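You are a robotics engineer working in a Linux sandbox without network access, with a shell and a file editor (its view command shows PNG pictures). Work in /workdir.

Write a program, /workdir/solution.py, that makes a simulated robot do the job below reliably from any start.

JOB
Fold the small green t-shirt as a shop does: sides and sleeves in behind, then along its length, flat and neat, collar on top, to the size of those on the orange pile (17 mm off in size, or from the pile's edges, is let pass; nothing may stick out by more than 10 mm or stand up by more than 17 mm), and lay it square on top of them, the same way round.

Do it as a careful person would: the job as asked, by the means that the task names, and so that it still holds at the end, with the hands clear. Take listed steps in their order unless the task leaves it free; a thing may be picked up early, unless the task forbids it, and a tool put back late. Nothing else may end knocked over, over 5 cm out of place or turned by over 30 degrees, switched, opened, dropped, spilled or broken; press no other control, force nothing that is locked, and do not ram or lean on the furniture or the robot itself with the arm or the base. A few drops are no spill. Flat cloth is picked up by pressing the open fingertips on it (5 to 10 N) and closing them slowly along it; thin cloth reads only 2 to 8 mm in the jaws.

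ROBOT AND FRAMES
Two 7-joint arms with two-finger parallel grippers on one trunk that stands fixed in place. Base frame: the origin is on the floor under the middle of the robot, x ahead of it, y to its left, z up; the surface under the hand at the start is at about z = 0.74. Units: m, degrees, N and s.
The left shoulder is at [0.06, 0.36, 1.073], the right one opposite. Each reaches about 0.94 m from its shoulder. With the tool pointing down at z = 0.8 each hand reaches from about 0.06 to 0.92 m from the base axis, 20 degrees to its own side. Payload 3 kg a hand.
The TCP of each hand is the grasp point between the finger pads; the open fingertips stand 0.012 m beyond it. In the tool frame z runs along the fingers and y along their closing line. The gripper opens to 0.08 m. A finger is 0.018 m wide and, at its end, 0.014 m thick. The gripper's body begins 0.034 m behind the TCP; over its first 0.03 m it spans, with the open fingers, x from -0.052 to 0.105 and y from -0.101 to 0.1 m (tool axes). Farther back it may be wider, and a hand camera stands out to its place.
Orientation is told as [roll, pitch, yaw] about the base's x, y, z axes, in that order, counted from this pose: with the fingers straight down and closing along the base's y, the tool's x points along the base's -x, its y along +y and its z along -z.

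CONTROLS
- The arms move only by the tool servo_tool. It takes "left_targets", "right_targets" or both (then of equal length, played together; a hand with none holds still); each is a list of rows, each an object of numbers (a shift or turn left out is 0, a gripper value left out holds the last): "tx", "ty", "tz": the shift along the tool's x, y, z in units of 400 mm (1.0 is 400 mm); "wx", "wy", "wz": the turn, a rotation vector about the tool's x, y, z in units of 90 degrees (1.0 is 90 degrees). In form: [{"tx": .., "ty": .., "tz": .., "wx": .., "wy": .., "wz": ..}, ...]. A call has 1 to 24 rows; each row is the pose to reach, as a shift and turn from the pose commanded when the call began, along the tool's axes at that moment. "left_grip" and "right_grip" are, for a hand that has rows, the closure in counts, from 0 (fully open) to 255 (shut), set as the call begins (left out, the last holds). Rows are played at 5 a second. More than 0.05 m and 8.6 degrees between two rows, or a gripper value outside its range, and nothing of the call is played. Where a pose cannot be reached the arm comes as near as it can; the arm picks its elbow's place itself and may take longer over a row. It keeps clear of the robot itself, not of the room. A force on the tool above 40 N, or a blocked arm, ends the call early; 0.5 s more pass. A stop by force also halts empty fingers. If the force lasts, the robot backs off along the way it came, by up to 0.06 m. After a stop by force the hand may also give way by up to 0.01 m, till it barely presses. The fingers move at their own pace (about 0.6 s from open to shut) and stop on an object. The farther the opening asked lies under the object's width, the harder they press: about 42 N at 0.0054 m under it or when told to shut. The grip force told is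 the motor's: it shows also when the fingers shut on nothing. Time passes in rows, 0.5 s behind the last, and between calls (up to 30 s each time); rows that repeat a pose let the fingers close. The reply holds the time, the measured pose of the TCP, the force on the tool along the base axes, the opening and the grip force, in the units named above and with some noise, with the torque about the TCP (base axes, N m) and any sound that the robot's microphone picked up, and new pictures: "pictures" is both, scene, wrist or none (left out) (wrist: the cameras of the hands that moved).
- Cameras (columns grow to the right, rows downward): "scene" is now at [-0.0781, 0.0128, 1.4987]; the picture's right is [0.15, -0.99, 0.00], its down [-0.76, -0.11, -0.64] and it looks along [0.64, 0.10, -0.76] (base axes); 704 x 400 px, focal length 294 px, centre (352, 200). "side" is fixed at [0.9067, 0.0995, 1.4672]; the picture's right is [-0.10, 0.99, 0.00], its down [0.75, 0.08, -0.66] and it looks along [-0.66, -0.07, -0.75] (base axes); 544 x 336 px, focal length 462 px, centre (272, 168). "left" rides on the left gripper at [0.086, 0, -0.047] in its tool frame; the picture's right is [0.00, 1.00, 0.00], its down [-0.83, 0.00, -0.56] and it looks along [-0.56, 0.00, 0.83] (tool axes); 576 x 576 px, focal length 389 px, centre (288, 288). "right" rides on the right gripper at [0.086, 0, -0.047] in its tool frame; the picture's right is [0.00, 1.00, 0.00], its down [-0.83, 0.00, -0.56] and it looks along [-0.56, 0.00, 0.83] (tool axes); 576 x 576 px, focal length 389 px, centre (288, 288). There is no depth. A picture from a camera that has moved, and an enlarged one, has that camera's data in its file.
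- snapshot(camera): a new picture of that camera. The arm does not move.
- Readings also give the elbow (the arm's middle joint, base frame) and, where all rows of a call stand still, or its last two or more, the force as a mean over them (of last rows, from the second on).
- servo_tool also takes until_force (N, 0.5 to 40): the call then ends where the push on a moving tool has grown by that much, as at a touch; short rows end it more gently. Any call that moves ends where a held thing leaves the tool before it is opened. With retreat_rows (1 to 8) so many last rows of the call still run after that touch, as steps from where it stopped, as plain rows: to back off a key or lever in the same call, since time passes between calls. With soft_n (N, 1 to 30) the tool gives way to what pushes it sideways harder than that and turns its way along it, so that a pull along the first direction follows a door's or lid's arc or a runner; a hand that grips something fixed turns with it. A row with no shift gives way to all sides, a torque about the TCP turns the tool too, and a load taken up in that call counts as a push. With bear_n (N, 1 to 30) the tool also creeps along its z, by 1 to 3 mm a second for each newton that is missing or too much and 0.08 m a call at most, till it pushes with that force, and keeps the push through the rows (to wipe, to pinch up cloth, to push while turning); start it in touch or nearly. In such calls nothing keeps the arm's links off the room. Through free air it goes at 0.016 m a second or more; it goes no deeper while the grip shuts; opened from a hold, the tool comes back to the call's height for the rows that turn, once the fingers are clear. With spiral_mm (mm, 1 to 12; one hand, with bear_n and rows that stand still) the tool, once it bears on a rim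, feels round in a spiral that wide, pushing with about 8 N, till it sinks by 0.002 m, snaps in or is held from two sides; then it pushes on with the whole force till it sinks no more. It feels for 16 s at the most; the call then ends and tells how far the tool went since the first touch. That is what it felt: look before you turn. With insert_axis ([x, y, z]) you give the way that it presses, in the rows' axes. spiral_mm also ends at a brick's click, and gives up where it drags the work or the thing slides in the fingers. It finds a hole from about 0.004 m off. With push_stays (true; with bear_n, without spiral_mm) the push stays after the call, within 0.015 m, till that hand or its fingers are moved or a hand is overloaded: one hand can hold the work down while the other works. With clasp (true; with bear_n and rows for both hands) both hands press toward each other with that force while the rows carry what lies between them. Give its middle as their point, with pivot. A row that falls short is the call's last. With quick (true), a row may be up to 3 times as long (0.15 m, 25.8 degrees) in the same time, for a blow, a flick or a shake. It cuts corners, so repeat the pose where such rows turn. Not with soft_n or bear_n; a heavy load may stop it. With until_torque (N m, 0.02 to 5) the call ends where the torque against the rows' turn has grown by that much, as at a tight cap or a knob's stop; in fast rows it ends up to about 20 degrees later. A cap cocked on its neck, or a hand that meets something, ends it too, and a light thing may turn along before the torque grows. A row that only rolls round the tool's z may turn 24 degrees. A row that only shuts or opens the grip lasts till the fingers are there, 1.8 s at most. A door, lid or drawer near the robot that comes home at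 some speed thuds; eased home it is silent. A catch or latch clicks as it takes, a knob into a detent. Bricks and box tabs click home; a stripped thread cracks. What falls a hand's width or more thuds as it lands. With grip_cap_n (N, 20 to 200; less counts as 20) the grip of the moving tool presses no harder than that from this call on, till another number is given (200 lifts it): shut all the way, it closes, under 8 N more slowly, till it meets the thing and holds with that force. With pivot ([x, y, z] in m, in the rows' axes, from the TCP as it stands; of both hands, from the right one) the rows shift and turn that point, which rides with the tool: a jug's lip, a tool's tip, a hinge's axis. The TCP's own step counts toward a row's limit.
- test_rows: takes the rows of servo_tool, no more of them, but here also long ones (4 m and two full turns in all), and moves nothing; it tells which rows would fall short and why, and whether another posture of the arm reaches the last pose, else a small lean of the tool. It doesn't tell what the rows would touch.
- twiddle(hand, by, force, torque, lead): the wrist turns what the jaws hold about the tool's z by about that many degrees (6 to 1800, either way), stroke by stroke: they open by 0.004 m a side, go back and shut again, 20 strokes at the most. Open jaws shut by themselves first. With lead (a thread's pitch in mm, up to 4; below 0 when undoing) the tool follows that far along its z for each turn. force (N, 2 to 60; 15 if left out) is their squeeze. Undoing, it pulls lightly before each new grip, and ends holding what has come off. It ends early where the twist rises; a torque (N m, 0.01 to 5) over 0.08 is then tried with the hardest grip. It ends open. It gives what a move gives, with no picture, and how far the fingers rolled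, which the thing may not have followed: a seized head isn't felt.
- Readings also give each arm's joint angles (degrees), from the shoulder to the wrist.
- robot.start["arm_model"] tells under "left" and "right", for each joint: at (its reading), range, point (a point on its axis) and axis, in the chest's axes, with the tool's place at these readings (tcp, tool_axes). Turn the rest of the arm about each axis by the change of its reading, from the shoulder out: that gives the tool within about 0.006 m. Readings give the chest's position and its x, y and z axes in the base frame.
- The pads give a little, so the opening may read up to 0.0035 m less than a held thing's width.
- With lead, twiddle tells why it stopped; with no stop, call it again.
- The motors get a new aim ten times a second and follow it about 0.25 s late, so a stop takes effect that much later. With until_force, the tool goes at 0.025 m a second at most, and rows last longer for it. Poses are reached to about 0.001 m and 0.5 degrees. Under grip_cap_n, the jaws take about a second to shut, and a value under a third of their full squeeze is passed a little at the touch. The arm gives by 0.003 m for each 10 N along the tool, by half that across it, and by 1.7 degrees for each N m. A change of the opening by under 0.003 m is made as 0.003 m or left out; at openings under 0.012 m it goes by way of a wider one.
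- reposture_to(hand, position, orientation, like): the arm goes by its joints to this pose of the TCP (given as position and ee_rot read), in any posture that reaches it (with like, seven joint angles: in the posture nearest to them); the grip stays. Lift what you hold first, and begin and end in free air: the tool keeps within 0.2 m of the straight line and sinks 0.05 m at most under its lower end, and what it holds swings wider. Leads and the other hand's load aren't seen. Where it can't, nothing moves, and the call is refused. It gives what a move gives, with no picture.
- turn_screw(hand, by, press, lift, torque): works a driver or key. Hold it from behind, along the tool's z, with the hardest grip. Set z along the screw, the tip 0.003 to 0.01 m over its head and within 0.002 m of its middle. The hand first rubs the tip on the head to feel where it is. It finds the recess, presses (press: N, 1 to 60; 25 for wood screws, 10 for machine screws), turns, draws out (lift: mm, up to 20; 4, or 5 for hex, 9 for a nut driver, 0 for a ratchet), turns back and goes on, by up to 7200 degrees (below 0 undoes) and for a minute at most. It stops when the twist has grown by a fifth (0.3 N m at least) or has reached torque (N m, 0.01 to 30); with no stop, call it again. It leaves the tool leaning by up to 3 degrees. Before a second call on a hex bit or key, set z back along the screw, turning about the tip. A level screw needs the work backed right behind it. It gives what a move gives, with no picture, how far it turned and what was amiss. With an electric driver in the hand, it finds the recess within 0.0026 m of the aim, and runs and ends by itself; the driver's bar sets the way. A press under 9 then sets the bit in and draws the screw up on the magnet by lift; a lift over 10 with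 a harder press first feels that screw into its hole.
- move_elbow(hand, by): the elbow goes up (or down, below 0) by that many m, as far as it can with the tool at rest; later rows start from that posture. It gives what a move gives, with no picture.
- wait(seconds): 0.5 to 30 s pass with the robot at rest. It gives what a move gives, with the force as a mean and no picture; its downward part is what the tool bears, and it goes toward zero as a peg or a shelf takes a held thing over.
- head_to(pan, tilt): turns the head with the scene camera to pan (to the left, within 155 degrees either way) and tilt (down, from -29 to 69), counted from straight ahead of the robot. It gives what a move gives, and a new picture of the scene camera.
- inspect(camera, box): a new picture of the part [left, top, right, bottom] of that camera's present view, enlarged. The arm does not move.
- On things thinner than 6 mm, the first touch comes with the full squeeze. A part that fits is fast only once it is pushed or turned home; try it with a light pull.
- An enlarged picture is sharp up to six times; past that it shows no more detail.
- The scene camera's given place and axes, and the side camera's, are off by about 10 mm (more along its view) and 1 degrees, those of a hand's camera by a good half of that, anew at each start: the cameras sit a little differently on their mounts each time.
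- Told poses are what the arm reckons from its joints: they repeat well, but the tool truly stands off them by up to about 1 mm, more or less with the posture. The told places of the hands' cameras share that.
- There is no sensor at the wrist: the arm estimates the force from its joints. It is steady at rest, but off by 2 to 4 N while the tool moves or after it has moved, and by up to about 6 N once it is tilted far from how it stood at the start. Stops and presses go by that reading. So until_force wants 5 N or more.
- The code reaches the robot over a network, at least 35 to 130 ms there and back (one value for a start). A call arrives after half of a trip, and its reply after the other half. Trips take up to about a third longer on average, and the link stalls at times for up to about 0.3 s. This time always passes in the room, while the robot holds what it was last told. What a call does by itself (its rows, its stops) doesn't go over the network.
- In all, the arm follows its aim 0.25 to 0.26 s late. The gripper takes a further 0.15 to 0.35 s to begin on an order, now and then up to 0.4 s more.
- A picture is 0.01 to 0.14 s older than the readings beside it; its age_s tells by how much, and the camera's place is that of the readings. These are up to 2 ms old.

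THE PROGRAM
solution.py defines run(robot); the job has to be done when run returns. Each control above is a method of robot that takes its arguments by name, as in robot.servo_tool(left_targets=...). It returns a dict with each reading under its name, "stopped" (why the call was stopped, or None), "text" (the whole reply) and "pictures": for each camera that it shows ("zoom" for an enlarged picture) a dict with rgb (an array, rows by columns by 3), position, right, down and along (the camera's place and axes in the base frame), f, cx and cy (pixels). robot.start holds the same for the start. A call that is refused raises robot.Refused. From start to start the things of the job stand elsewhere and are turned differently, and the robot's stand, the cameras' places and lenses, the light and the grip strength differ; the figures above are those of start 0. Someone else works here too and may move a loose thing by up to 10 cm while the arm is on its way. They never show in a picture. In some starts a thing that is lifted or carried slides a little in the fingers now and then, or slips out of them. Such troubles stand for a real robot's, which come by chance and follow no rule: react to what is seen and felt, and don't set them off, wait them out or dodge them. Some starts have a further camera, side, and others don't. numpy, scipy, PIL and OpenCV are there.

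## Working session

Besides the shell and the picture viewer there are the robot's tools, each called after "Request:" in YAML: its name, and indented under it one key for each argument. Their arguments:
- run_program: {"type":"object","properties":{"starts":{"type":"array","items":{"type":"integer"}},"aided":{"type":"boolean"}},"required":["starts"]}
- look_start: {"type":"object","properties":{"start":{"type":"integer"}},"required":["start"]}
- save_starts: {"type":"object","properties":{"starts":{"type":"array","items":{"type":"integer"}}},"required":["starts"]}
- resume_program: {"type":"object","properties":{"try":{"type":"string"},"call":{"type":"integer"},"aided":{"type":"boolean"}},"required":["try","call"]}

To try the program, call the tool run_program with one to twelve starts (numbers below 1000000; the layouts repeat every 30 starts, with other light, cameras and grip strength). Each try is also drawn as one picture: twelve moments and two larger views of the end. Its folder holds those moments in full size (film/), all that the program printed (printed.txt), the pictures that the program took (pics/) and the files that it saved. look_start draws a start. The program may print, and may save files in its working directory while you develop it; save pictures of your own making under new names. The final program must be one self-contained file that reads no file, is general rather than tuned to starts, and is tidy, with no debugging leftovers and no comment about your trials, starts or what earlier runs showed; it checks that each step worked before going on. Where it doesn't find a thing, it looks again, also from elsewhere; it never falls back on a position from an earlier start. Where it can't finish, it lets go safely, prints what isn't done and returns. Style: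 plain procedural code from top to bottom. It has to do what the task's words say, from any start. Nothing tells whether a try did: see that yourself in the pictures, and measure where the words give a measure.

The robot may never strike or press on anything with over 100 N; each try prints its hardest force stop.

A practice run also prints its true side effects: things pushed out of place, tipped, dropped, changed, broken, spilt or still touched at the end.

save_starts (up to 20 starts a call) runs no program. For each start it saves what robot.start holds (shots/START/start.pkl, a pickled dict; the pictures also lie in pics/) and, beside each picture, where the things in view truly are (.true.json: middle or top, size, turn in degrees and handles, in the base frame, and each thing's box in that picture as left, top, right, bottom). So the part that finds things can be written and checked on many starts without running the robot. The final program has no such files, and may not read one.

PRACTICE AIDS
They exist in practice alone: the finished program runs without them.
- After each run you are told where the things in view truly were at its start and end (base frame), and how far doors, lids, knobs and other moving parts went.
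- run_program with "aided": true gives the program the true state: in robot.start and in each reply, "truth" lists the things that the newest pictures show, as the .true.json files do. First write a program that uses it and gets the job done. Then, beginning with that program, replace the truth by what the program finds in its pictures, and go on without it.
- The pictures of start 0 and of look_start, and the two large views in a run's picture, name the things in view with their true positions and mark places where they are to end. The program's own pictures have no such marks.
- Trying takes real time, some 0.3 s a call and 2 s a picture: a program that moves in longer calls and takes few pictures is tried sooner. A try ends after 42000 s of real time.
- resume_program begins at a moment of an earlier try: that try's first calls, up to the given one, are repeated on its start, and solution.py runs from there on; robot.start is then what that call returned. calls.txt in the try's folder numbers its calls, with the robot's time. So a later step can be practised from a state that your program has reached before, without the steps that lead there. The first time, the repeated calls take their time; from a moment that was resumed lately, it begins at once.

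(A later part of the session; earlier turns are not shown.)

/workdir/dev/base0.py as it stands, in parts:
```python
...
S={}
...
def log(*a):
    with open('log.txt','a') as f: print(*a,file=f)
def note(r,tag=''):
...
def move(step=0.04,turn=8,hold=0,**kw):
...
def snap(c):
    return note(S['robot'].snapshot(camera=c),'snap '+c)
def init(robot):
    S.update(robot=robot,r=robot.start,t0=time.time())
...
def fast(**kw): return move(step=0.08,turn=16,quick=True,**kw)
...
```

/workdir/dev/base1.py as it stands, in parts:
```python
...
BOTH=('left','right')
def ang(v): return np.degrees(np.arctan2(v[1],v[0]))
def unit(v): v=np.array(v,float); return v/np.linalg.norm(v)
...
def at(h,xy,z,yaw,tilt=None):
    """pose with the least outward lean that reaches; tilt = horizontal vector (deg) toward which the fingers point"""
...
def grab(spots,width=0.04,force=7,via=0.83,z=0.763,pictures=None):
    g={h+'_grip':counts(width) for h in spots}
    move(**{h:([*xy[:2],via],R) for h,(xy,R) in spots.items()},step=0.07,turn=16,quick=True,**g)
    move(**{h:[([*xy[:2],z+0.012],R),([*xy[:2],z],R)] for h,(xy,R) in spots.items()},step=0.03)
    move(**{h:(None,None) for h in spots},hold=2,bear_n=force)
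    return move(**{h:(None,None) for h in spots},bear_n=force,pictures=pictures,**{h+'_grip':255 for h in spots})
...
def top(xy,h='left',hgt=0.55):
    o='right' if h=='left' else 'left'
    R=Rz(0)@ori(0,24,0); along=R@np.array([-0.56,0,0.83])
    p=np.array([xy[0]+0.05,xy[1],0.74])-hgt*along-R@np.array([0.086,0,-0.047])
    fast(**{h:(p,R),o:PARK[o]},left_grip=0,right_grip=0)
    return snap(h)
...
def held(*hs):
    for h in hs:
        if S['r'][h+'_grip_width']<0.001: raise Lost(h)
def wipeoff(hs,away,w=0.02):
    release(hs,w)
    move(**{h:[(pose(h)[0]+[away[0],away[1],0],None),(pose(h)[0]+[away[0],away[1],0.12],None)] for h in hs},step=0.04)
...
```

```bash
cd /workdir; cat dev/e9.py; echo ------; cat dev/e10.py; echo -----; cat dev/e11.py
```

```text
def wipeoff(hs,away,w=0.02):
    release(hs,w)
    move(**{h:[(pose(h)[0]+[away[0],away[1],0],None),(pose(h)[0]+[away[0],away[1],0.12],None)] for h in hs},step=0.04)
def frame():
    a,b=own(0)[:2],own(1)[:2]
    if a[1]<b[1]: a,b=b,a
    n=np.array(S['tr']['neck'][:2]); ev=unit((a+b)/2-n); eu=np.array([ev[1],-ev[0]])
    return n,eu,ev
def arc(p0,p1,hgt,n=6,z1=0.768):
    return [(p0+(p1-p0)*(1-np.cos(t))/2, 0.757+(z1-0.757)*t/np.pi+hgt*np.sin(t)) for t in np.linspace(0,np.pi,n+1)[1:]]
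def tip(v,a): return Rot.from_rotvec([v[1]*a,-v[0]*a,0],degrees=True).as_matrix()
def lr(i,j):
    a,b=own(i)[:2],own(j)[:2]
    return (a,b) if a[1]>b[1] else (b,a)
def run(robot):
    init(robot)
    k=startno()//30%12
    yc=0.13
    fast(left=PARK['left'])
    grab({'right':([0.622,-0.008],ori(0,0,-45))})
    move(right=[at('right',(0.52,0.05),1.0,0),at('right',(0.50,0.25),1.26,0),at('right',(0.5,0.22),1.14,0),at('right',(0.5,-0.12),0.95,0)],left=[PARK['left']]*3+[over([0.5,0.2],0.35,-60,20)],step=0.05,pictures='scene')
    grab({'left':(lr(2,3)[0]+[0,-0.012],ori(0,0,0))})
    d=stretch(0.40,0.54,0.6,yc,1.1,(0,0))
    pair(d,yc,[(0.78,1.10),(0.78,1.02),(0.50,0.80),(0.40,0.768)],(0,0),step=0.05)
    letgo(BOTH,(-0.02,0))
    top([0.58,yc])
    a,b=lr(0,1)
    eu=unit(a-b); ev=-np.array([-eu[1],eu[0]])
    a,b=a-0.018*eu+0.008*ev,b+0.018*eu+0.008*ev
    phi=ang(a-b)-90
    grab({'left':(a,ori(0,0,phi-90)),'right':(b,ori(0,0,phi+90))},width=0.035)
    d=np.linalg.norm(a-b)
    move(**{h:(pose(h)[0]+[-0.05,0,0.15],None) for h in BOTH},step=0.05)
    pair(d,yc,[(0.62,1.15),(0.7,1.21),(0.84,1.21),(0.83,1.13),(0.48,0.80),(0.42,0.765),(0.385,0.759)],(-90,90),step=0.05)
    wipeoff(BOTH,(-0.04,0))
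    top([0.58,yc])
    n,eu,ev=frame(); P=lambda u,v:n+u*eu+v*ev
    phi=ang(eu)-90; a=0.102
    for s,far,near in((1,'left','right'),(-1,'right','left')):
        i=0 if s>0 else 1
        c=lr(2,3)[i]-s*0.014*eu+0.012*ev; e=lr(0,1)[i]-s*0.008*eu-0.022*ev
        us={h:(s*(p-n)@eu,(p-n)@ev) for h,p in((far,c),(near,e))}
        fast(**{h:([*P(s*us[h][0],us[h][1]),0.93],ori(0,0,phi)) for h in us})
        grab({h:(P(s*u,v),ori(0,0,phi)) for h,(u,v) in us.items()},width=0.035,via=0.8)
        z1=[0.761,0.765,0.769][k%3]; tl=[0,18][k//3%2]
        if tl: z1+=0.003
        move(**{h:[([*p,z],tip(s*eu,tl*max(0,j-2)/3)@ori(0,0,phi)) for j,(p,z) in enumerate(arc(P(s*u,v),P(s*(2*a-u+0.008),v),(u-a)*0.85,z1=z1+(0.004 if s<0 and h==far else 0)))] for h,(u,v) in us.items()},step=0.04,pictures='wrist')
        wipeoff(BOTH,-s*0.035*eu)
        top([0.58,0.13])
    mode=k%4
    vh=np.mean([(own(i)[:2]-n)@ev for i in(0,1)])
    us={'left':0.068,'right':-0.068} if mode<3 else {'right':0}; yaw={'left':phi-90,'right':phi+90}
    R={h:tip(-ev,[0,9,9,0][mode])@ori(0,0,yaw[h]) for h in us}
    fast(**{h:([*P(u,vh),0.95],R[h]) for h,u in us.items()},**({'left':PARK['left']} if mode==3 else {}))
    grab({h:(P(u,vh-[0.008,0.008,0.014,0.008][mode]),R[h]) for h,u in us.items()},width=[0.04,0.04,0.055,0.04][mode],z=0.770,pictures='wrist')
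    move(**{h:[([*p,z],ori(0,0,yaw[h])) for p,z in arc(P(u,vh-0.008),P(u,0.06),0.15,n=10,z1=0.778)] for h,u in us.items()},step=0.05,pictures='wrist')
    wipeoff(list(us),-0.035*ev)
    top([0.58,0.13])
    n=np.array(S['tr']['neck'][:2])
    vf=(vh+np.mean([(own(i)[:2]-n)@ev for i in(0,1)]))/2-0.012
    log('vf',vf)
    fast(left=PARK['left'],right=([*P(0,vf),0.95],ori(0,0,phi+90)))
    w=[0.05,0.07][k//6]
    grab({'right':(P(0,vf+0.008-w/2),tip(-ev,8)@ori(0,0,phi+90))},width=w,z=0.775,pictures='wrist')
    c,e=pile(); py=ang(e)-90
    p=pose('right')[0][:2]
    move(right=[([*(p-0.05*ev),0.88],None),([*(p-0.12*ev),1.05],ori(0,0,phi+90))],step=0.05,pictures='scene')
    move(right=[at('right',(p+c)/2+[0.08,0],1.07,0),at('right',c+0.13*e,1.06,py)],step=0.05,hold=3,pictures='scene')
    tl=[0,20,35][k%3]
    zz={0:0.81,20:0.812,35:0.822}[tl]
    move(right=[at('right',c+0.12*e,0.99,py),at('right',c-0.05*e,0.85,py,tl*e),at('right',c-0.10*e,zz,py,tl*e)],step=0.04,pictures='scene')
    wipeoff(['right'],-0.04*e,w=0.03)
    top(c,'right',0.45)
    snap('scene')
------
def run(robot):
    init(robot)
    try: job(robot)
    except Lost as e: log('LOST',e)
def job(robot):
    k=startno()//30%12
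    yc=0.17
    fast(right=PARK['right'])
    p,yaw=heaptip()
    grab({'left':(p,ori(0,0,yaw))}); held('left')
    move(left=[at('left',(0.55,0.05),1.0,0),at('left',(0.50,0.0),1.26,0),at('left',(0.5,0.03),1.14,0),at('left',(0.5,0.38),0.95,0)],right=[PARK['right']]*3+[over([0.5,0.05],0.35,60,20)],step=0.05,pictures='scene')
    grab({'right':(lr(2,3)[1]+[0,0.014],ori(0,0,0))}); held(*BOTH)
    d=stretch(0.38,0.54,0.55,yc,1.1,(0,0))
    pair(d,yc,[(0.35,1.10),(0.35,1.02),(0.62,0.80),(0.72,0.768)],(0,0),step=0.05); held(*BOTH)
    letgo(BOTH,(0.02,0))
    top([0.58,yc])
    a,b=lr(0,1)
    eu=unit(a-b); ev=np.array([-eu[1],eu[0]])
    a,b=a-0.018*eu-0.012*ev,b+0.018*eu-0.012*ev
    phi=ang(a-b)-90
    grab({'left':(a,ori(0,0,phi-90)),'right':(b,ori(0,0,phi+90))}); held(*BOTH)
    d=np.linalg.norm(a-b)
    move(**{h:(pose(h)[0]+[0.05,0,0.15],None) for h in BOTH},step=0.05)
    pair(d,yc,[(0.5,1.15),(0.42,1.21),(0.31,1.21),(0.32,1.13),(0.66,0.80),(0.71,0.765),(0.735,0.759)],(-90,90),step=0.05); held(*BOTH)
    wipeoff(BOTH,(0.05,0))
    top([0.55,yc])
    n,eu,ev=frame(); P=lambda u,v:n+u*eu+v*ev
    phi=ang(eu)-90; a=0.102
    for s,h in((1,'left'),(-1,'right')):
        i=0 if s>0 else 1
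        for part in('cuff','hem'):
            c=lr(2,3)[i]-s*0.016*eu+0.012*ev if part=='cuff' else lr(0,1)[i]-s*0.012*eu-0.022*ev
            u,v=s*(c-n)@eu,(c-n)@ev
            if part=='cuff': u1,v1=2*a-0.229,0.127
            else: u1,v1=2*a-0.148,0.403
            g=h if part=='cuff' else 'left'
            o='right' if g=='left' else 'left'
            fast(**{g:at(g,c,0.93,phi),o:PARK[o]})
            grab({g:(c,at(g,c,0.76,phi)[1])},width=0.04,via=0.8); held(g)
            z1=0.763+(0.004 if s<0 and part=='cuff' else 0)
            move(**{g:[at(g,p,z,phi) for p,z in arc(c,P(s*(u1+0.012),v1),(u-u1)/2*0.85,z1=z1)]},step=0.04)
            wipeoff([g],-s*0.06*eu,w=0.012)
            top([0.55,yc])
    n=np.array(S['tr']['neck'][:2])
    u=[0.082,0.072][k%2]
    us={'left':u,'right':-u}; yaw={'left':phi-90,'right':phi+90}
    fast(**{h:([*P(u,0.03),0.95],ori(0,0,yaw[h])) for h,u in us.items()})
    grab({h:(P(u,0.034),ori(0,0,yaw[h])) for h,u in us.items()},width=0.045,z=0.768,pictures='wrist'); held(*BOTH)
    c,e=pile(); f=np.array([-e[1],e[0]]); py=ang(e)
    def both(path,**kw): return move(**{h:[at(h,m+us[h]*np.array([-np.sin(np.radians(y)),np.cos(np.radians(y))]),z,y+(-90 if h=='left' else 90)) for m,z,y in path] for h in BOTH},**kw)
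    if k<8:
        st=[0.03,0.05][k//2%2]
        both([(P(0,0.08),0.88,phi),(P(0,0.22),1.08,phi),(P(0,0.33),1.21,phi)],step=st,pictures='scene')
        both([(c+0.075*e,1.21,py)],step=st,hold=3,pictures='scene')
        both([(c+0.075*e,1.165,py),(c-0.125*e,0.975,py)],step=0.04,pictures='scene')
        zf=[0.812,0.822][k//4]
        both([(c-0.06*e,0.955,py),(c+0.04*e,0.85,py),(c+0.08*e,zf,py)],step=0.04,pictures='both'); held(*BOTH)
        wipeoff(BOTH,0.05*e,w=0.015)
    else:
        both([(P(0,0.05),0.87,phi),(P(0,0.05),0.96,phi),(P(0,0.15),0.95,phi),(P(0,0.30),0.82,phi),(P(0,0.34),0.78,phi)],step=0.04,pictures='both')
        wipeoff(BOTH,0.05*ev,w=0.015)
        top([0.55,yc])
        m=np.array(S['tr']['neck'][:2])-0.229*ev
        us={'left':0.075,'right':-0.075}
        fast(**{h:([*(m+u*eu),0.95],ori(0,0,yaw[h])) for h,u in us.items()})
        grab({h:(m+u*eu+0.018*ev,ori(0,0,yaw[h])) for h,u in us.items()},width=0.055,z=0.775,pictures='wrist'); held(*BOTH)
        both([(m+0.04*ev,0.88,phi),(m+0.14*ev,1.04,phi)],step=0.04,pictures='scene')
        both([(c+0.12*e,1.04,py)],step=0.04,hold=3,pictures='scene')
        both([(c+0.115*e,0.99,py),(c-0.05*e,0.84,py),(c-0.095*e,0.812,py)],step=0.04,pictures='both')
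        wipeoff(BOTH,-0.04*e,w=0.025)
    top(c,'right',0.45)
    snap('scene')
-----
def run(robot):
    init(robot); S['r']=robot.wait(seconds=0.5); S['n']=100
    try: job(robot)
    except Lost as e: log('LOST',e)
def job(robot):
    yc=0.07
    top([0.58,0.13])
    a,b=lr(0,1)
    eu=unit(a-b); ev=np.array([-eu[1],eu[0]])
    a,b=a-0.018*eu-0.012*ev,b+0.018*eu-0.012*ev
    phi=ang(a-b)-90
    grab({'left':(a,ori(0,0,phi-90)),'right':(b,ori(0,0,phi+90))}); held(*BOTH)
    d=np.linalg.norm(a-b)
    pair(d,0.10,[(0.40,0.80)],(-90,90),step=0.03)
    pair(d,0.08,[(0.36,0.77),(0.335,0.759)],(-90,90),step=0.03)
    wipeoff(BOTH,(-0.05,0))
    top([0.55,yc])
    n,eu,ev=frame(); P=lambda u,v:n+u*eu+v*ev
    phi=ang(eu)-90; a=0.102
    for s,h in((1,'left'),(-1,'right')):
        i=0 if s>0 else 1
        for part in('cuff','hem'):
            c=lr(2,3)[i]-s*0.016*eu+0.012*ev if part=='cuff' else lr(0,1)[i]-s*0.012*eu-0.022*ev
            u,v=s*(c-n)@eu,(c-n)@ev
            if part=='cuff': u1,v1=2*a-0.229,0.127
            else: u1,v1=2*a-0.148,0.403
            g=h
            o='right' if g=='left' else 'left'
            fast(**{g:at(g,c,0.93,phi),o:PARK[o]})
            grab({g:(c,at(g,c,0.76,phi)[1])},width=0.04,via=0.8); held(g)
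            z1=0.763+(0.004 if s<0 and part=='cuff' else 0)
            move(**{g:[at(g,p,z,phi) for p,z in arc(c,P(s*(u1+0.012),v1),(u-u1)/2*0.85,z1=z1)]},step=0.04)
            wipeoff([g],-s*0.06*eu,w=0.012)
            top([0.55,yc])
    n=np.array(S['tr']['neck'][:2])
    u=0.08
    us={'left':u,'right':-u}; yaw={'left':phi-90,'right':phi+90}
    fast(**{h:([*P(u,0.03),0.85],ori(0,0,yaw[h])) for h,u in us.items()})
    grab({h:(P(u,0.034),ori(0,0,yaw[h])) for h,u in us.items()},width=0.045,z=0.768,pictures='wrist'); held(*BOTH)
    c=np.array([0.58,yc]); e=np.array([-1.,0]); py=0
    def both(path,**kw): return move(**{h:[at(h,m+us[h]*np.array([-np.sin(np.radians(y)),np.cos(np.radians(y))]),z,y+(-90 if h=='left' else 90)) for m,z,y in path] for h in BOTH},**kw)
    both([(P(0,0.08),0.88,phi),(P(0,0.22),1.05,phi),(c+0.075*e,1.19,py)],step=0.04,hold=4,pictures='scene')
    both([(c+0.075*e,1.123,py),(c-0.125*e,0.933,py)],step=0.04,pictures='scene')
    both([(c-0.06*e,0.913,py),(c+0.04*e,0.808,py),(c+0.08*e,0.775,py)],step=0.04,pictures='both'); held(*BOTH)
    wipeoff(BOTH,0.05*e,w=0.015)
    top(c,'left',0.45)
    snap('scene')
```

```bash
cd /workdir; cat tools/sheet.py tools/tops.py tools/g.py tools/mont.py; cat tools/mc.py
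```

```text
# sheet.py out run cols width [cams] [from] [to]: top views (ortho) for snapshots, scene crops otherwise
import sys,glob,pickle,cv2,numpy as np,re
sys.path.insert(0,'/workdir/tools')
from mont import mont
def load(f):
    r=pickle.load(open(f,'rb'))
    for p in r['pictures'].values(): p['rgb']=np.ascontiguousarray(cv2.imdecode(p['rgb'],1)[...,::-1])
    return r
def ortho(p,mid=(0.6,0.12),half=0.36,n=480,z=0.744):
    g=np.linspace(half,-half,n); X=np.stack([*np.meshgrid(mid[0]+g,mid[1]+g,indexing='ij'),np.full((n,n),z)],-1)
    q=(X-np.array(p['position']))@np.array([p['right'],p['down'],p['along']]).T
    uv=(q[...,:2]/np.maximum(q[...,2:],1e-3)*p['f']+[p['cx']-.5,p['cy']-.5]).astype(np.float32)
    return cv2.remap(p['rgb'],uv[...,0],uv[...,1],cv2.INTER_LINEAR)
if __name__=='__main__':
    out,pat,cols,w,kinds=sys.argv[1],sys.argv[2],int(sys.argv[3]),int(sys.argv[4]),sys.argv[5]
    sl=eval('slice(%s)'%sys.argv[6]) if len(sys.argv)>6 else slice(None)
    ims=[];lab=[]
    for d in sorted(sum([glob.glob('/workdir/runs/'+q) for q in pat.split(',')],[]),key=lambda s:int(re.findall(r'start(\d+)',s)[0])):
        row=[]
        for f in sorted(glob.glob(d+'/r[0-9]*.pkl')):
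            r=load(f)
            for c,p in r['pictures'].items():
                snap='left_position' not in r
                if c in('left','right') and snap and 't' in kinds: im=ortho(p)
                elif c=='scene' and 's' in kinds: im=cv2.resize(p['rgb'][:,152:552],(480,480))
                elif c in('left','right') and not snap and 'w' in kinds: im=p['rgb']
                elif c in('left','right') and snap and 'r' in kinds: im=p['rgb']
                elif c=='zoom' and 'z' in kinds: im=p['rgb']
                else: continue
                row.append((im[...,::-1],d.split('start')[1]+':'+f[-7:-4]+c[0]))
        row=row[sl]
        while len(row)%cols and len(row)>1: row.append((np.zeros((8,8,3),np.uint8),''))
        ims+=[a for a,b in row];lab+=[b for a,b in row]
    cv2.imwrite(out,mont(ims,cols,w,lab))
# tops.py out pat cols width [slice]: cropped top views centred on the green mask
import sys;sys.path.insert(0,'/workdir/tools')
from sheet import *
out,pat,cols,w=sys.argv[1],sys.argv[2],int(sys.argv[3]),int(sys.argv[4])
sl=eval('slice(%s)'%sys.argv[5]) if len(sys.argv)>5 else slice(None)
half=float(sys.argv[6]) if len(sys.argv)>6 else 0.28
ims=[];lab=[]
for d in sorted(sum([glob.glob('/workdir/runs/'+q) for q in pat.split(',')],[]),key=lambda s:int(re.findall(r'start(\d+)',s)[0])):
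    row=[]
    for f in sorted(glob.glob(d+'/r[0-9]*.pkl')):
        r=load(f)
        if 'left_position' in r: continue
        for c,p in r['pictures'].items():
            if c not in('left','right'): continue
            t=[t for t in r.get('truth') or [] if 'green' in t['name']]
            mid=t[0]['centre'][:2] if t else (0.58,0.13)
            im=ortho(p,mid,half)[...,::-1]; im=np.clip(im*(185/max(np.percentile(im,80),50)),0,255).astype(np.uint8)
            row.append((im,d.split('start')[1]+':'+f[-7:-4]+(' z%.3f'%t[0]['top_z'] if t else '')))
    row=row[sl]
    while len(row)%cols and len(row)>1 and cols%len(row): row.append((np.zeros((8,8,3),np.uint8),''))
    ims+=[a for a,b in row];lab+=[b for a,b in row]
cv2.imwrite(out,mont(ims,cols,w,lab))
import sys;sys.path.insert(0,'/workdir/tools')
from sheet import *
def grid(p,mid,half,z=0.744,n=None,pts=()):
    n=n or int(half*2000)
    im=np.ascontiguousarray(ortho(p,mid,half,n,z)[...,::-1]);s=(n-1)/(2*half)
    im=np.clip(im*(170/np.percentile(im,80)),0,255).astype(np.uint8)
    for v in np.arange(-1,1.5,0.05):
        r=int(round((mid[0]+half-v)*s));c=int(round((mid[1]+half-v)*s))
        cv2.line(im,(0,r),(12,r),(0,0,255),1);cv2.line(im,(c,0),(c,12),(0,0,255),1)
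        cv2.putText(im,'%.2f'%v,(14,r+4),0,0.35,(0,0,255),1);cv2.putText(im,'%.2f'%v,(c-12,22),0,0.35,(0,0,255),1)
        for w in np.arange(-1,1.5,0.05): cv2.circle(im,(int(round((mid[1]+half-w)*s)),r),1,(255,255,255),-1)
    for q in pts: cv2.circle(im,(int(round((mid[1]+half-q[1])*s)),int(round((mid[0]+half-q[0])*s))),3,(255,0,255),-1)
    return im
def tp(r):
    t=[t for t in r['truth'] if 'green' in t['name']][0];return t['own_corners']+[t['neck']]
import sys,cv2,numpy as np
def mont(ims,cols,w=None,labels=None):
    out=[]
    for i,im in enumerate(ims):
        if isinstance(im,str): im=cv2.imread(im)
        if w: im=cv2.resize(im,(w,int(im.shape[0]*w/im.shape[1])),interpolation=cv2.INTER_AREA)
        im=im.copy()
        if labels: cv2.putText(im,str(labels[i]),(3,14),0,0.5,(0,0,0),3);cv2.putText(im,str(labels[i]),(3,14),0,0.5,(0,255,255),1)
        out.append(im)
    H=max(i.shape[0] for i in out);W=max(i.shape[1] for i in out)
    rows=(len(out)+cols-1)//cols
    M=np.zeros((rows*H,cols*W,3),np.uint8)
    for i,im in enumerate(out):
        r,c=divmod(i,cols);M[r*H:r*H+im.shape[0],c*W:c*W+im.shape[1]]=im
    return M
if __name__=='__main__':
    o,cols,w=sys.argv[1],int(sys.argv[2]),int(sys.argv[3]);fs=sys.argv[4:]
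    cv2.imwrite(o,mont(fs,cols,w,[f.split('/')[-1][:-4] for f in fs]))
import numpy as np
from scipy.spatial.transform import Rotation as Rot
R0=np.diag([-1.,1,-1]);Rz=lambda a:Rot.from_euler('z',a,degrees=True).as_matrix();Ry=lambda a:Rot.from_euler('y',a,degrees=True).as_matrix()
C=np.array([[0,1,0],[-.828,0,-.561],[-.561,0,.828]]).T
def cam(pos,yaw,pitch): return np.array(pos,float),Rz(yaw)@Ry(pitch)@R0@C
def ground(o,A,c,d):
    o=o+A@c[:3];d=d@(A@Rot.from_rotvec(c[3:]).as_matrix()).T
    return o+d*((0.74-o[2])/d[:,2:])
def design(views,xe=0.35):
    Js=[];
    for pos,yaw,pitch in views:
        o,A=cam(pos,yaw,pitch);X=np.c_[np.full(61,xe),np.linspace(-.6,.6,61),np.full(61,.74)]
        d=(X-o)@A;uv=d[:,:2]/d[:,2:]*389+288
        ok=(d[:,2]>0)&(uv>5).all(1)&(uv<570).all(1)&((uv[:,1]<390)|(abs(uv[:,0]-288)<130))
        if ok.sum()<5: print('no edge',pos,yaw,pitch);continue
        d=d[ok][[0,-1]];X=X[ok][[0,-1]]
        J=np.array([(ground(o,A,np.eye(6)[k]*1e-5,d)-X)[:,0]/1e-5 for k in range(6)]).T
        Js.append(np.c_[J,-np.ones(2),-X[:,1]])
    J=np.vstack(Js)/0.0006
    cov=np.linalg.inv(J.T@J+np.diag(1/np.array([.006]*3+[.012]*3+[1,1])**2))[:6,:6]
    out=[]
    for pos,yaw,pitch in(((.6,.1,1.25),180,34),((.45,.1,1.1),0,10)):
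        o,A=cam(pos,yaw,pitch);X=np.array([[.6+a,.1+b,.74] for a in(-.2,.2) for b in(-.2,.2)]);d=(X-o)@A
        G=np.array([(ground(o,A,np.eye(6)[k]*1e-5,d)-X)[:,:2].ravel()/1e-5 for k in range(6)]).T
        out.append(np.sqrt(np.diag(G@cov@G.T)).round(4)*1e3)
    print(np.sqrt(np.diag(cov)).round(4),out)
design([((.40,.3,1.1),0,15),((.40,.3,1.1),-90,15),((.45,.3,1.1),180,34)])
design([((.40,.3,1.1),0,20),((.40,.3,1.1),-90,15),((.40,.3,1.25),180,34),((.62,.3,1.15),180,34)])
design([((.40,.3,1.1),0,20),((.40,.3,1.2),-60,15),((.40,.3,1.2),-120,15),((.38,.3,1.0),180,34),((.62,.3,1.15),180,34)])
design([((.40,.3,1.2),0,20),((.40,.3,1.2),-90,15),((.60,.3,1.2),-90,15),((.38,.3,1.0),180,34),((.62,.3,1.15),180,34)])
design([((.40,.3,1.2),0,20),((.40,.3,1.2),-70,15),((.60,.3,1.2),-110,15),((.38,.3,1.0),180,34),((.62,.3,1.15),180,34),((.65,.3,1.0),180,0)])
```

View /workdir/start0/pics/000_scene.png

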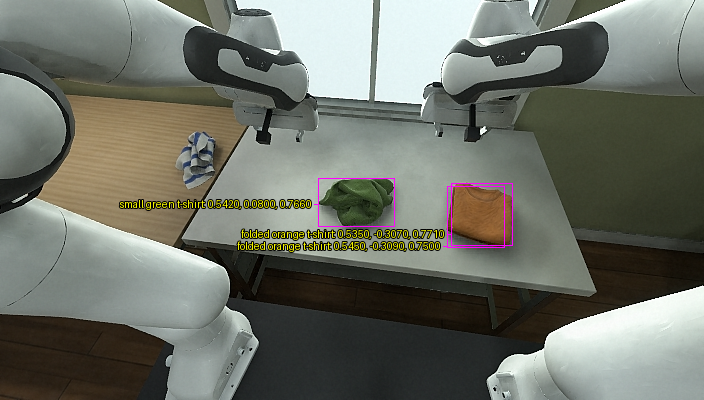

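View /workdir/start0/pics/000_side.png

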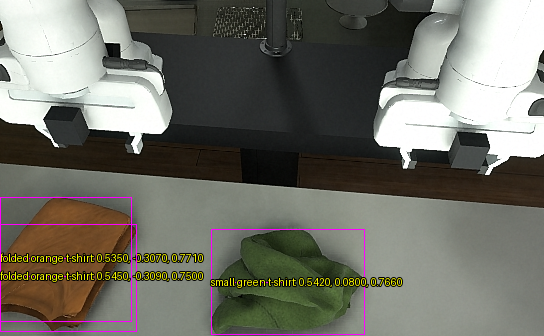

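```bash
cd /workdir; python tools/tops.py view/a.png '011_start300,011_start600,013_start300' 6 300; cat shots/0/pics/*scene.true.json | head -c 2500; ls runs/011_start300
```

```text
{"time_s": 0.0, "things": [{"name": "small green t-shirt", "centre": [0.542, 0.08, 0.766], "corners": [[0.433, 0.123, 0.745], [0.474, 0.005, 0.771], [0.635, -0.018, 0.747], [0.583, 0.187, 0.748]], "top_z": 0.813, "own_corners": [[0.559, 0.072, 0.741], [0.529, 0.132, 0.741], [0.51, 0.169, 0.745], [0.603, 0.002, 0.741]], "lies_open": 0.24, "neck": [0.549, 0.194, 0.741], "box": [318, 178, 394, 226]}, {"name": "folded orange t-shirt", "centre": [0.535, -0.307, 0.771], "size": [0.189, 0.229, 0.021], "yaw": -101.0, "tilt": 0, "foot_top_z": [0.761, 0.782], "box": [451, 183, 512, 245]}, {"name": "folded orange t-shirt", "centre": [0.545, -0.309, 0.75], "size": [0.189, 0.229, 0.021], "yaw": -103.0, "tilt": 0, "foot_top_z": [0.738, 0.762], "box": [447, 186, 504, 247]}]}calls.txt
film
film.png
log.txt
pics
printed.txt
r006.pkl
r012.pkl
r017.pkl
r028.pkl
r034.pkl
r038.pkl
r044.pkl
r048.pkl
r053.pkl
r054.pkl
r058.pkl
r063.pkl
r064.pkl
r066.pkl
r067.pkl
r071.pkl
r072.pkl
solution.py
```

View /workdir/view/a.png

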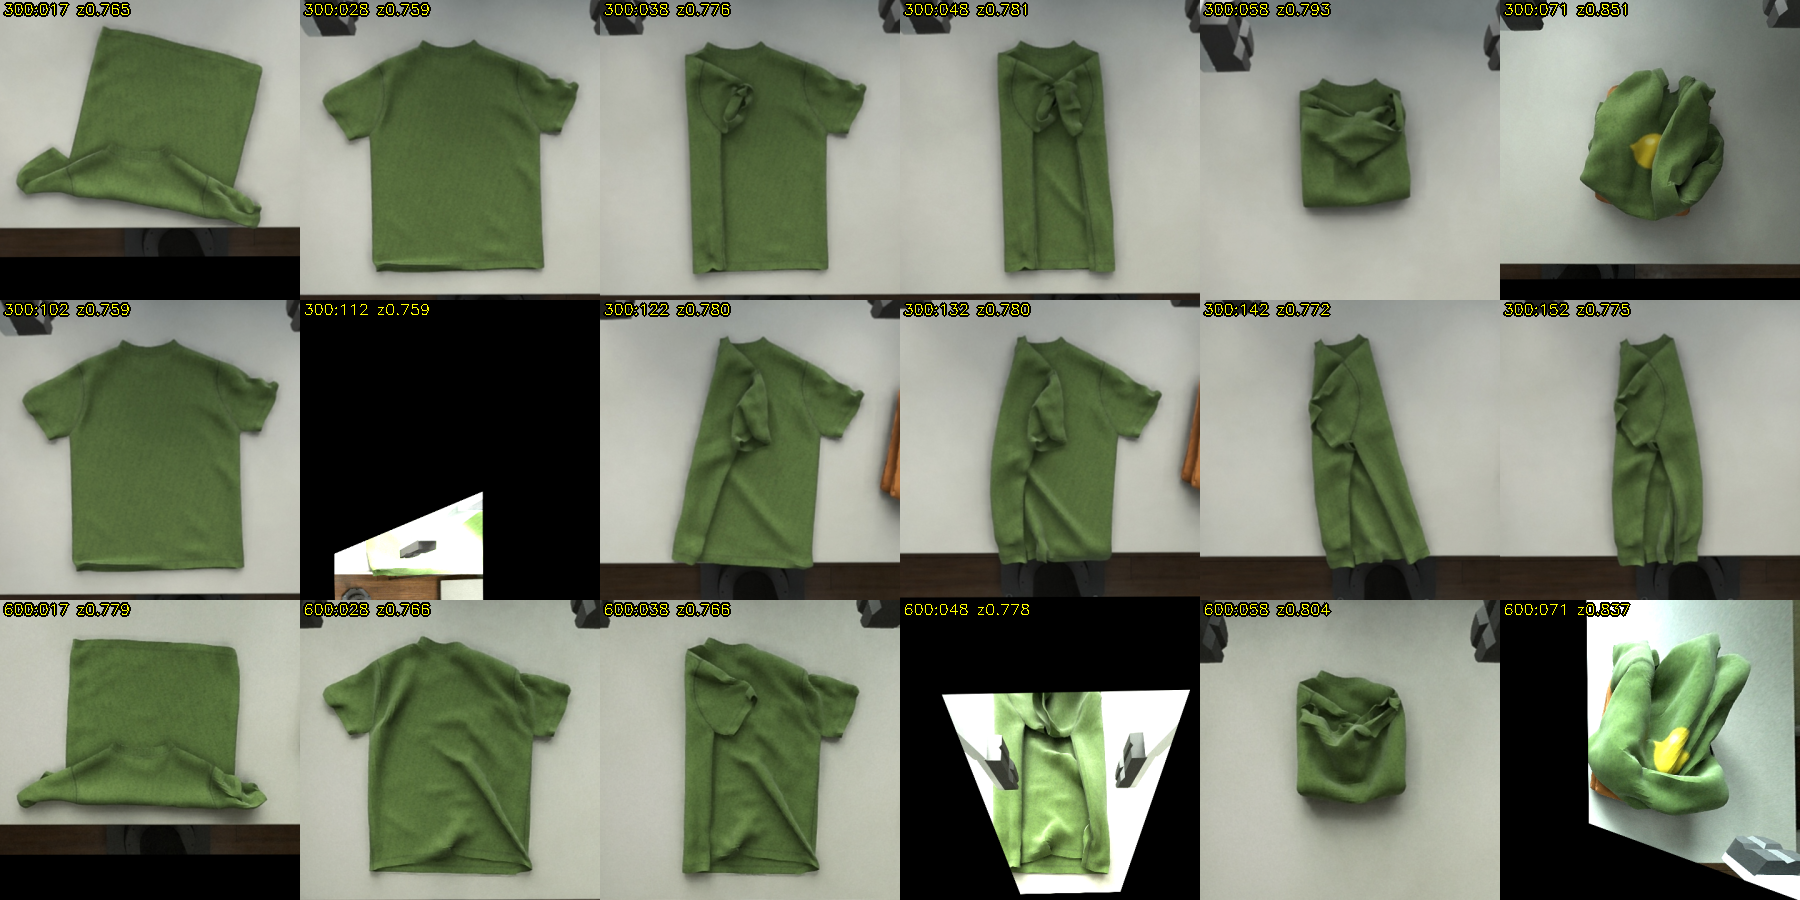

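```bash
cd /workdir; sed -n 26,52p runs/011_start300/calls.txt | cut -c1-150; grep -n -A3 '^\[48\]' runs/011_start300/log.txt | cut -c1-400; ls runs/011_start300/pics | head -30; cat tools/ik.py
```

```text
26 55.5 s servo_tool
27 58.2 s servo_tool
28 58.2 s snapshot
29 61.5 s servo_tool
30 64.0 s servo_tool
31 64.9 s servo_tool
32 66.0 s servo_tool
33 67.8 s servo_tool
34 70.9 s servo_tool
35 76.5 s servo_tool
36 77.8 s servo_tool
37 80.0 s servo_tool
38 80.0 s snapshot
39 82.0 s servo_tool
40 83.5 s servo_tool
41 84.6 s servo_tool
42 85.7 s servo_tool
43 91.3 s servo_tool
44 93.9 s servo_tool
45 95.1 s servo_tool
46 96.2 s servo_tool
47 100.4 s servo_tool
48 100.4 s snapshot
49 103.2 s servo_tool
50 106.8 s servo_tool
51 107.9 s servo_tool
52 109.1 s servo_tool
102:[48] snap left t=100.4 wall=676 stop=None l:[0.5945, 0.1297, 1.2032] [0.1, 23.8, 0.0] F[0.8, -0.8, 1.3] w0.0801 r:[0.3978, -0.4485, 1.0512] [-0.2, 0.0, -0.1] F[0.1, 0.1, 0.7] w0.0801
103-    truth {'own_corners': [[0.365, 0.059, 0.751], [0.372, 0.171, 0.754], [0.709, 0.127, 0.751], [0.712, 0.1, 0.768]], 'neck': [0.788, 0.147, 0.742], 'lies_open': 0.58, 'top_z': 0.781}
104-[49] servo t=103.2 wall=678 stop=None l:[0.3625, 0.1946, 0.9515] [8.7, 0.1, -86.8] F[-1.0, -1.2, -1.2] w0.0801 r:[0.3726, 0.0594, 0.9499] [-9.1, -0.1, 93.0] F[0.4, 0.6, -0.7] w0.0801
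105-    q [-4.3, -34.6, 42.2, 167.4, 30.0, 36.1, -76.9] [12.3, 4.8, 42.0, 135.3, -17.3, 36.6, -25.4]
000_left.json
000_left.png
000_right.json
000_right.png
000_scene.json
000_scene.png
000_side.json
000_side.png
007_scene.json
007_scene.png
014_scene.json
014_scene.png
020_left.json
020_left.png
035_left.json
035_left.png
043_left.json
043_left.png
043_right.json
043_right.png
048_left.json
048_left.png
056_left.json
056_left.png
056_right.json
056_right.png
061_left.json
061_left.png
067_left.json
067_left.png
import pickle,numpy as np
from scipy.spatial.transform import Rotation as Rot
AM=pickle.load(open('/workdir/shots/0/start.pkl','rb'))['arm_model']
def rod(a,t):
    K=np.array([[0,-a[2],a[1]],[a[2],0,-a[0]],[-a[1],a[0],0]]);return np.eye(3)+np.sin(t)*K+(1-np.cos(t))*K@K
def fk(h,q):
    m=AM[h];R=np.eye(3);t=np.array([0,0,1.073]);P=[];A=[]
    for i in range(7):
        p=np.array(m['point'][i]);a=np.array(m['axis'][i]);a=a/np.linalg.norm(a)
        P.append(R@p+t);A.append(R@a)
        Q=rod(a,np.radians(q[i]-m['at'][i]));t=t+R@(p-Q@p);R=R@Q
    return R@np.array(m['tcp'])+t,R@np.array(m['tool_axes']).T,np.array(P),np.array(A)
def ik(h,p,R,q,it=12,pull=0.03):
    m=AM[h];lo,hi=np.array(m['range']).T;q=np.array(q,float)
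    for _ in range(it):
        x,Q,P,A=fk(h,q)
        e=np.r_[p-x,0.3*Rot.from_matrix(R@Q.T).as_rotvec()]
        J=np.r_[np.cross(A,x-P).T,0.3*A.T]
        Ji=J.T@np.linalg.inv(J@J.T+1e-4*np.eye(6))
        n=np.zeros(7);n[2]=-pull*np.radians(q[2]);n[4]=-pull*np.radians(q[4])
        dq=Ji@e+(np.eye(7)-Ji@J)@n
        q=np.clip(q+np.degrees(dq*min(1,0.3/(np.abs(dq).max()+1e-9))),np.maximum(lo,[-999,-999,-999,30,-999,-999,-999]),hi)
    x,Q,P,A=fk(h,q)
    return q,np.linalg.norm(p-x),np.degrees(Rot.from_matrix(R@Q.T).magnitude())
```

```bash
cd /workdir; cat > dev/e12.py <<'E'
def run(robot):
    init(robot); S['r']=robot.wait(seconds=0.5); S['n']=100
    try: job(robot)
    except Lost as e: log('LOST',e)
def side(box=None):
    note(S['robot'].snapshot(camera='side'),'side')
def job(robot):
    n=np.array([0.788,0.147]); ev=unit([-0.997,-0.06]); eu=np.array([ev[1],-ev[0]]); phi=ang(eu)-90
    P=lambda u,v:n+u*eu+v*ev
    u=0.076
    us={'left':u,'right':-u}; yaw={'left':phi-90,'right':phi+90}
    fast(**{h:at(h,P(u+np.sign(u)*0.03,0.03),0.95,yaw[h]) for h,u in us.items()})
    grab({h:(P(u,0.036),at(h,P(u,0.036),0.76,yaw[h])[1]) for h,u in us.items()},width=0.04,z=0.768,pictures='wrist'); held(*BOTH)
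    c=np.array([0.58,0.12]); e=np.array([-1.,0]); py=0
    def both(path,**kw): return move(**{h:[at(h,m+us[h]*np.array([-np.sin(np.radians(y)),np.cos(np.radians(y))]),z,y+(-90 if h=='left' else 90)) for m,z,y in path] for h in BOTH},**kw)
    both([(P(0,0.08),0.88,phi),(P(0,0.22),1.05,phi),(c+0.075*e,1.17,py)],step=0.04,hold=4,pictures='scene'); side()
    both([(c+0.075*e,1.123,py),(c-0.125*e,0.933,py)],step=0.04,pictures='scene'); side()
    both([(c-0.06*e,0.913,py),(c+0.04*e,0.808,py),(c+0.08*e,0.775,py)],step=0.04,pictures='both'); held(*BOTH); side()
    wipeoff(BOTH,0.05*e,w=0.015)
    top(c,'left',0.45); side()
    snap('scene')
E
cat dev/base0.py dev/base1.py dev/e12.py > solution.py
```

```text
(no output)
```

Request:
resume_program:
  try: "011_start300"
  call: 48
  aided: true

```text
start 300: the program ran to its end; ended at 126 s after 18 calls; force stops 0; side effects: none; picture: runs/014_start300/film.png
truly, at the start (base frame, m): small green t-shirt middle [0.542, 0.08, 0.766], its own corners (two of the hem, then the upper outer ends) [[0.559, 0.072, 0.741], [0.529, 0.132, 0.741], [0.51, 0.169, 0.745], [0.603, 0.002, 0.741]], the middle of its top edge [0.549, 0.194, 0.741], 24% lying open; folded orange t-shirt middle [0.535, -0.307, 0.771], turned -101.0 degrees; folded orange t-shirt middle [0.545, -0.309, 0.75], turned -103.0 degrees
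truly, at the end (base frame, m): small green t-shirt middle [0.546, 0.152, 0.756], its own corners (two of the hem, then the upper outer ends) [[0.437, 0.098, 0.742], [0.461, 0.198, 0.742], [0.543, 0.116, 0.767], [0.54, 0.052, 0.741]], the middle of its top edge [0.507, 0.162, 0.797], 25% lying open; folded orange t-shirt middle [0.535, -0.307, 0.771], turned -101.0 degrees; folded orange t-shirt middle [0.545, -0.309, 0.75], turned -103.0 degrees
```

```bash
cd /workdir; ls runs/014_start300/pics; cut -c1-220 runs/014_start300/log.txt | grep -v '  q '; python tools/mont.py view/a.png 4 480 $(ls runs/014_start300/pics/*.png | grep -v '/000_')
```

```text
066_left.json
066_left.png
073_left.json
073_left.png
073_right.json
073_right.png
074_scene.json
074_scene.png
075_side.json
075_side.png
076_scene.json
076_scene.png
077_side.json
077_side.png
078_left.json
078_left.png
078_right.json
078_right.png
078_scene.json
078_scene.png
079_side.json
079_side.png
083_left.json
083_left.png
084_side.json
084_side.png
085_scene.json
085_scene.png
[101] servo t=104.5 wall=3 stop=None l:[0.75, 0.2491, 0.9511] [-0.3, -0.1, -86.6] F[-0.8, -1.4, -0.9] w0.0801 r:[0.7648, 0.0395, 0.9513] [-10.9, -5.2, 94.0] F[0.1, -1.6, 0.7] w0.0801
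[102] servo t=106.8 wall=4 stop=None l:[0.7482, 0.2228, 0.8296] [0.1, 0.0, -86.5] F[-0.7, -1.4, 0.1] w0.0399 r:[0.7564, 0.0685, 0.8299] [-17.7, -9.2, 94.6] F[0.1, 0.1, 0.2] w0.0399
[103] servo t=107.9 wall=8 stop=None l:[0.7475, 0.2205, 0.768] [0.1, 0.0, -86.5] F[1.2, 0.3, 0.0] w0.0399 r:[0.7571, 0.0695, 0.7686] [-17.8, -9.2, 95.2] F[-0.4, -0.1, 0.2] w0.0399
[104] servo t=109.0 wall=16 stop=None l:[0.7476, 0.2202, 0.7596] [0.1, 0.0, -86.5] F[-0.3, 0.0, 0.9] w0.0399 r:[0.7586, 0.0708, 0.7665] [-17.7, -9.3, 95.2] F[-0.8, -2.8, 6.9] w0.0399
[105] servo t=111.2 wall=37 stop=None l:[0.7477, 0.2201, 0.7569] [0.4, 0.3, -86.6] F[-1.4, -1.9, 7.1] w0.0042 r:[0.761, 0.0724, 0.7609] [-17.8, -9.3, 95.2] F[-2.1, -0.5, 6.4] w0.0018
    truth {'own_corners': [[0.378, 0.061, 0.752], [0.384, 0.172, 0.754], [0.72, 0.129, 0.752], [0.728, 0.102, 0.766]], 'neck': [0.796, 0.155, 0.742], 'lies_open': 0.57, 'top_z': 0.781}
[106] servo t=115.4 wall=77 stop=None l:[0.5073, 0.1987, 1.1677] [-0.4, -0.5, -89.7] F[-1.4, -0.9, 0.9] w0.0042 r:[0.5038, 0.0428, 1.1652] [-0.1, -0.2, 90.0] F[0.1, 0.5, 1.0] w0.0018
    truth {'own_corners': [[0.448, 0.12, 0.757], [0.474, 0.186, 0.789], [0.484, 0.117, 1.094], [0.471, 0.022, 1.065]], 'neck': [0.541, 0.165, 1.117], 'lies_open': 0.12, 'top_z': 1.175}
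[107] side t=115.4 wall=78 stop=None l:[0.5073, 0.1987, 1.1677] [-0.4, -0.5, -89.7] F[-1.4, -0.9, 0.9] w0.0042 r:[0.5038, 0.0428, 1.1652] [-0.1, -0.2, 90.0] F[0.1, 0.5, 1.0] w0.0018
    truth {'own_corners': [[0.449, 0.12, 0.757], [0.477, 0.186, 0.789], [0.484, 0.117, 1.094], [0.473, 0.023, 1.064]], 'neck': [0.541, 0.165, 1.117], 'lies_open': 0.12, 'top_z': 1.175}
[108] servo t=118.0 wall=100 stop=None l:[0.7044, 0.195, 0.9338] [0.2, 0.2, -90.3] F[-0.7, -1.4, 0.2] w0.0042 r:[0.7051, 0.0434, 0.9332] [0.0, -0.1, 90.1] F[-1.3, -0.6, 0.0] w0.0018
    truth {'own_corners': [[0.453, 0.095, 0.751], [0.477, 0.198, 0.742], [0.686, 0.116, 0.856], [0.676, 0.033, 0.828]], 'neck': [0.739, 0.166, 0.881], 'lies_open': 0.32, 'top_z': 0.941}
[109] side t=118.0 wall=101 stop=None l:[0.7044, 0.195, 0.9338] [0.2, 0.2, -90.3] F[-0.7, -1.4, 0.2] w0.0042 r:[0.7051, 0.0434, 0.9332] [0.0, -0.1, 90.1] F[-1.3, -0.6, 0.0] w0.0018
    truth {'own_corners': [[0.452, 0.096, 0.751], [0.477, 0.198, 0.742], [0.682, 0.117, 0.857], [0.673, 0.032, 0.829]], 'neck': [0.74, 0.165, 0.878], 'lies_open': 0.32, 'top_z': 0.94}
[110] servo t=120.2 wall=128 stop=None l:[0.5007, 0.1965, 0.7757] [-0.2, 0.0, -90.1] F[0.7, 0.7, 1.3] w0.0042 r:[0.4992, 0.0437, 0.7744] [0.0, -0.1, 90.0] F[-0.9, -0.1, 1.4] w0.0018
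    truth {'own_corners': [[0.442, 0.1, 0.742], [0.474, 0.197, 0.742], [0.548, 0.113, 0.767], [0.539, 0.05, 0.741]], 'neck': [0.52, 0.163, 0.791], 'lies_open': 0.24, 'top_z': 0.795}
[111] side t=120.2 wall=129 stop=None l:[0.5007, 0.1965, 0.7757] [-0.2, 0.0, -90.1] F[0.7, 0.7, 1.3] w0.0042 r:[0.4992, 0.0437, 0.7744] [0.0, -0.1, 90.0] F[-0.9, -0.1, 1.4] w0.0018
    truth {'own_corners': [[0.442, 0.1, 0.742], [0.474, 0.197, 0.742], [0.548, 0.113, 0.766], [0.539, 0.05, 0.741]], 'neck': [0.521, 0.163, 0.791], 'lies_open': 0.24, 'top_z': 0.795}
[112] servo t=121.6 wall=144 stop=None l:[0.5005, 0.1965, 0.7752] [-0.3, 0.0, -90.1] F[-0.1, 0.2, 1.1] w0.015 r:[0.4993, 0.044, 0.7748] [0.0, -0.1, 90.0] F[-2.2, 0.0, 1.6] w0.0147
[113] servo t=123.4 wall=159 stop=None l:[0.4503, 0.1969, 0.8941] [-0.2, 0.1, -90.1] F[-1.9, -0.5, -0.3] w0.015 r:[0.4499, 0.0441, 0.8945] [0.0, -0.1, 90.0] F[0.6, -0.1, 1.0] w0.0147
[114] servo t=125.5 wall=162 stop=None l:[0.6099, 0.1195, 1.1068] [0.0, 23.8, 0.3] F[0.2, -0.7, 1.5] w0.0794 r:[0.3978, -0.4488, 1.0524] [-0.1, -0.1, -0.2] F[-0.6, 1.0, 0.2] w0.0801
[115] snap left t=125.5 wall=162 stop=None l:[0.6099, 0.1195, 1.1068] [0.0, 23.8, 0.3] F[0.2, -0.7, 1.5] w0.0794 r:[0.3978, -0.4488, 1.0524] [-0.1, -0.1, -0.2] F[-0.6, 1.0, 0.2] w0.0801
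    truth {'own_corners': [[0.437, 0.098, 0.742], [0.461, 0.198, 0.742], [0.543, 0.116, 0.767], [0.54, 0.052, 0.741]], 'neck': [0.507, 0.162, 0.797], 'lies_open': 0.25, 'top_z': 0.81}
[116] side t=125.5 wall=163 stop=None l:[0.6099, 0.1195, 1.1068] [0.0, 23.8, 0.3] F[0.2, -0.7, 1.5] w0.0794 r:[0.3978, -0.4488, 1.0524] [-0.1, -0.1, -0.2] F[-0.6, 1.0, 0.2] w0.0801
    truth {'own_corners': [[0.437, 0.098, 0.742], [0.461, 0.198, 0.742], [0.543, 0.116, 0.767], [0.54, 0.052, 0.741]], 'neck': [0.507, 0.162, 0.797], 'lies_open': 0.25, 'top_z': 0.81}
[117] snap scene t=125.5 wall=163 stop=None l:[0.6099, 0.1195, 1.1068] [0.0, 23.8, 0.3] F[0.2, -0.7, 1.5] w0.0794 r:[0.3978, -0.4488, 1.0524] [-0.1, -0.1, -0.2] F[-0.6, 1.0, 0.2] w0.0801
    truth {'own_corners': [[0.437, 0.098, 0.742], [0.461, 0.198, 0.742], [0.543, 0.116, 0.767], [0.54, 0.052, 0.741]], 'neck': [0.507, 0.162, 0.797], 'lies_open': 0.25, 'top_z': 0.81}
```

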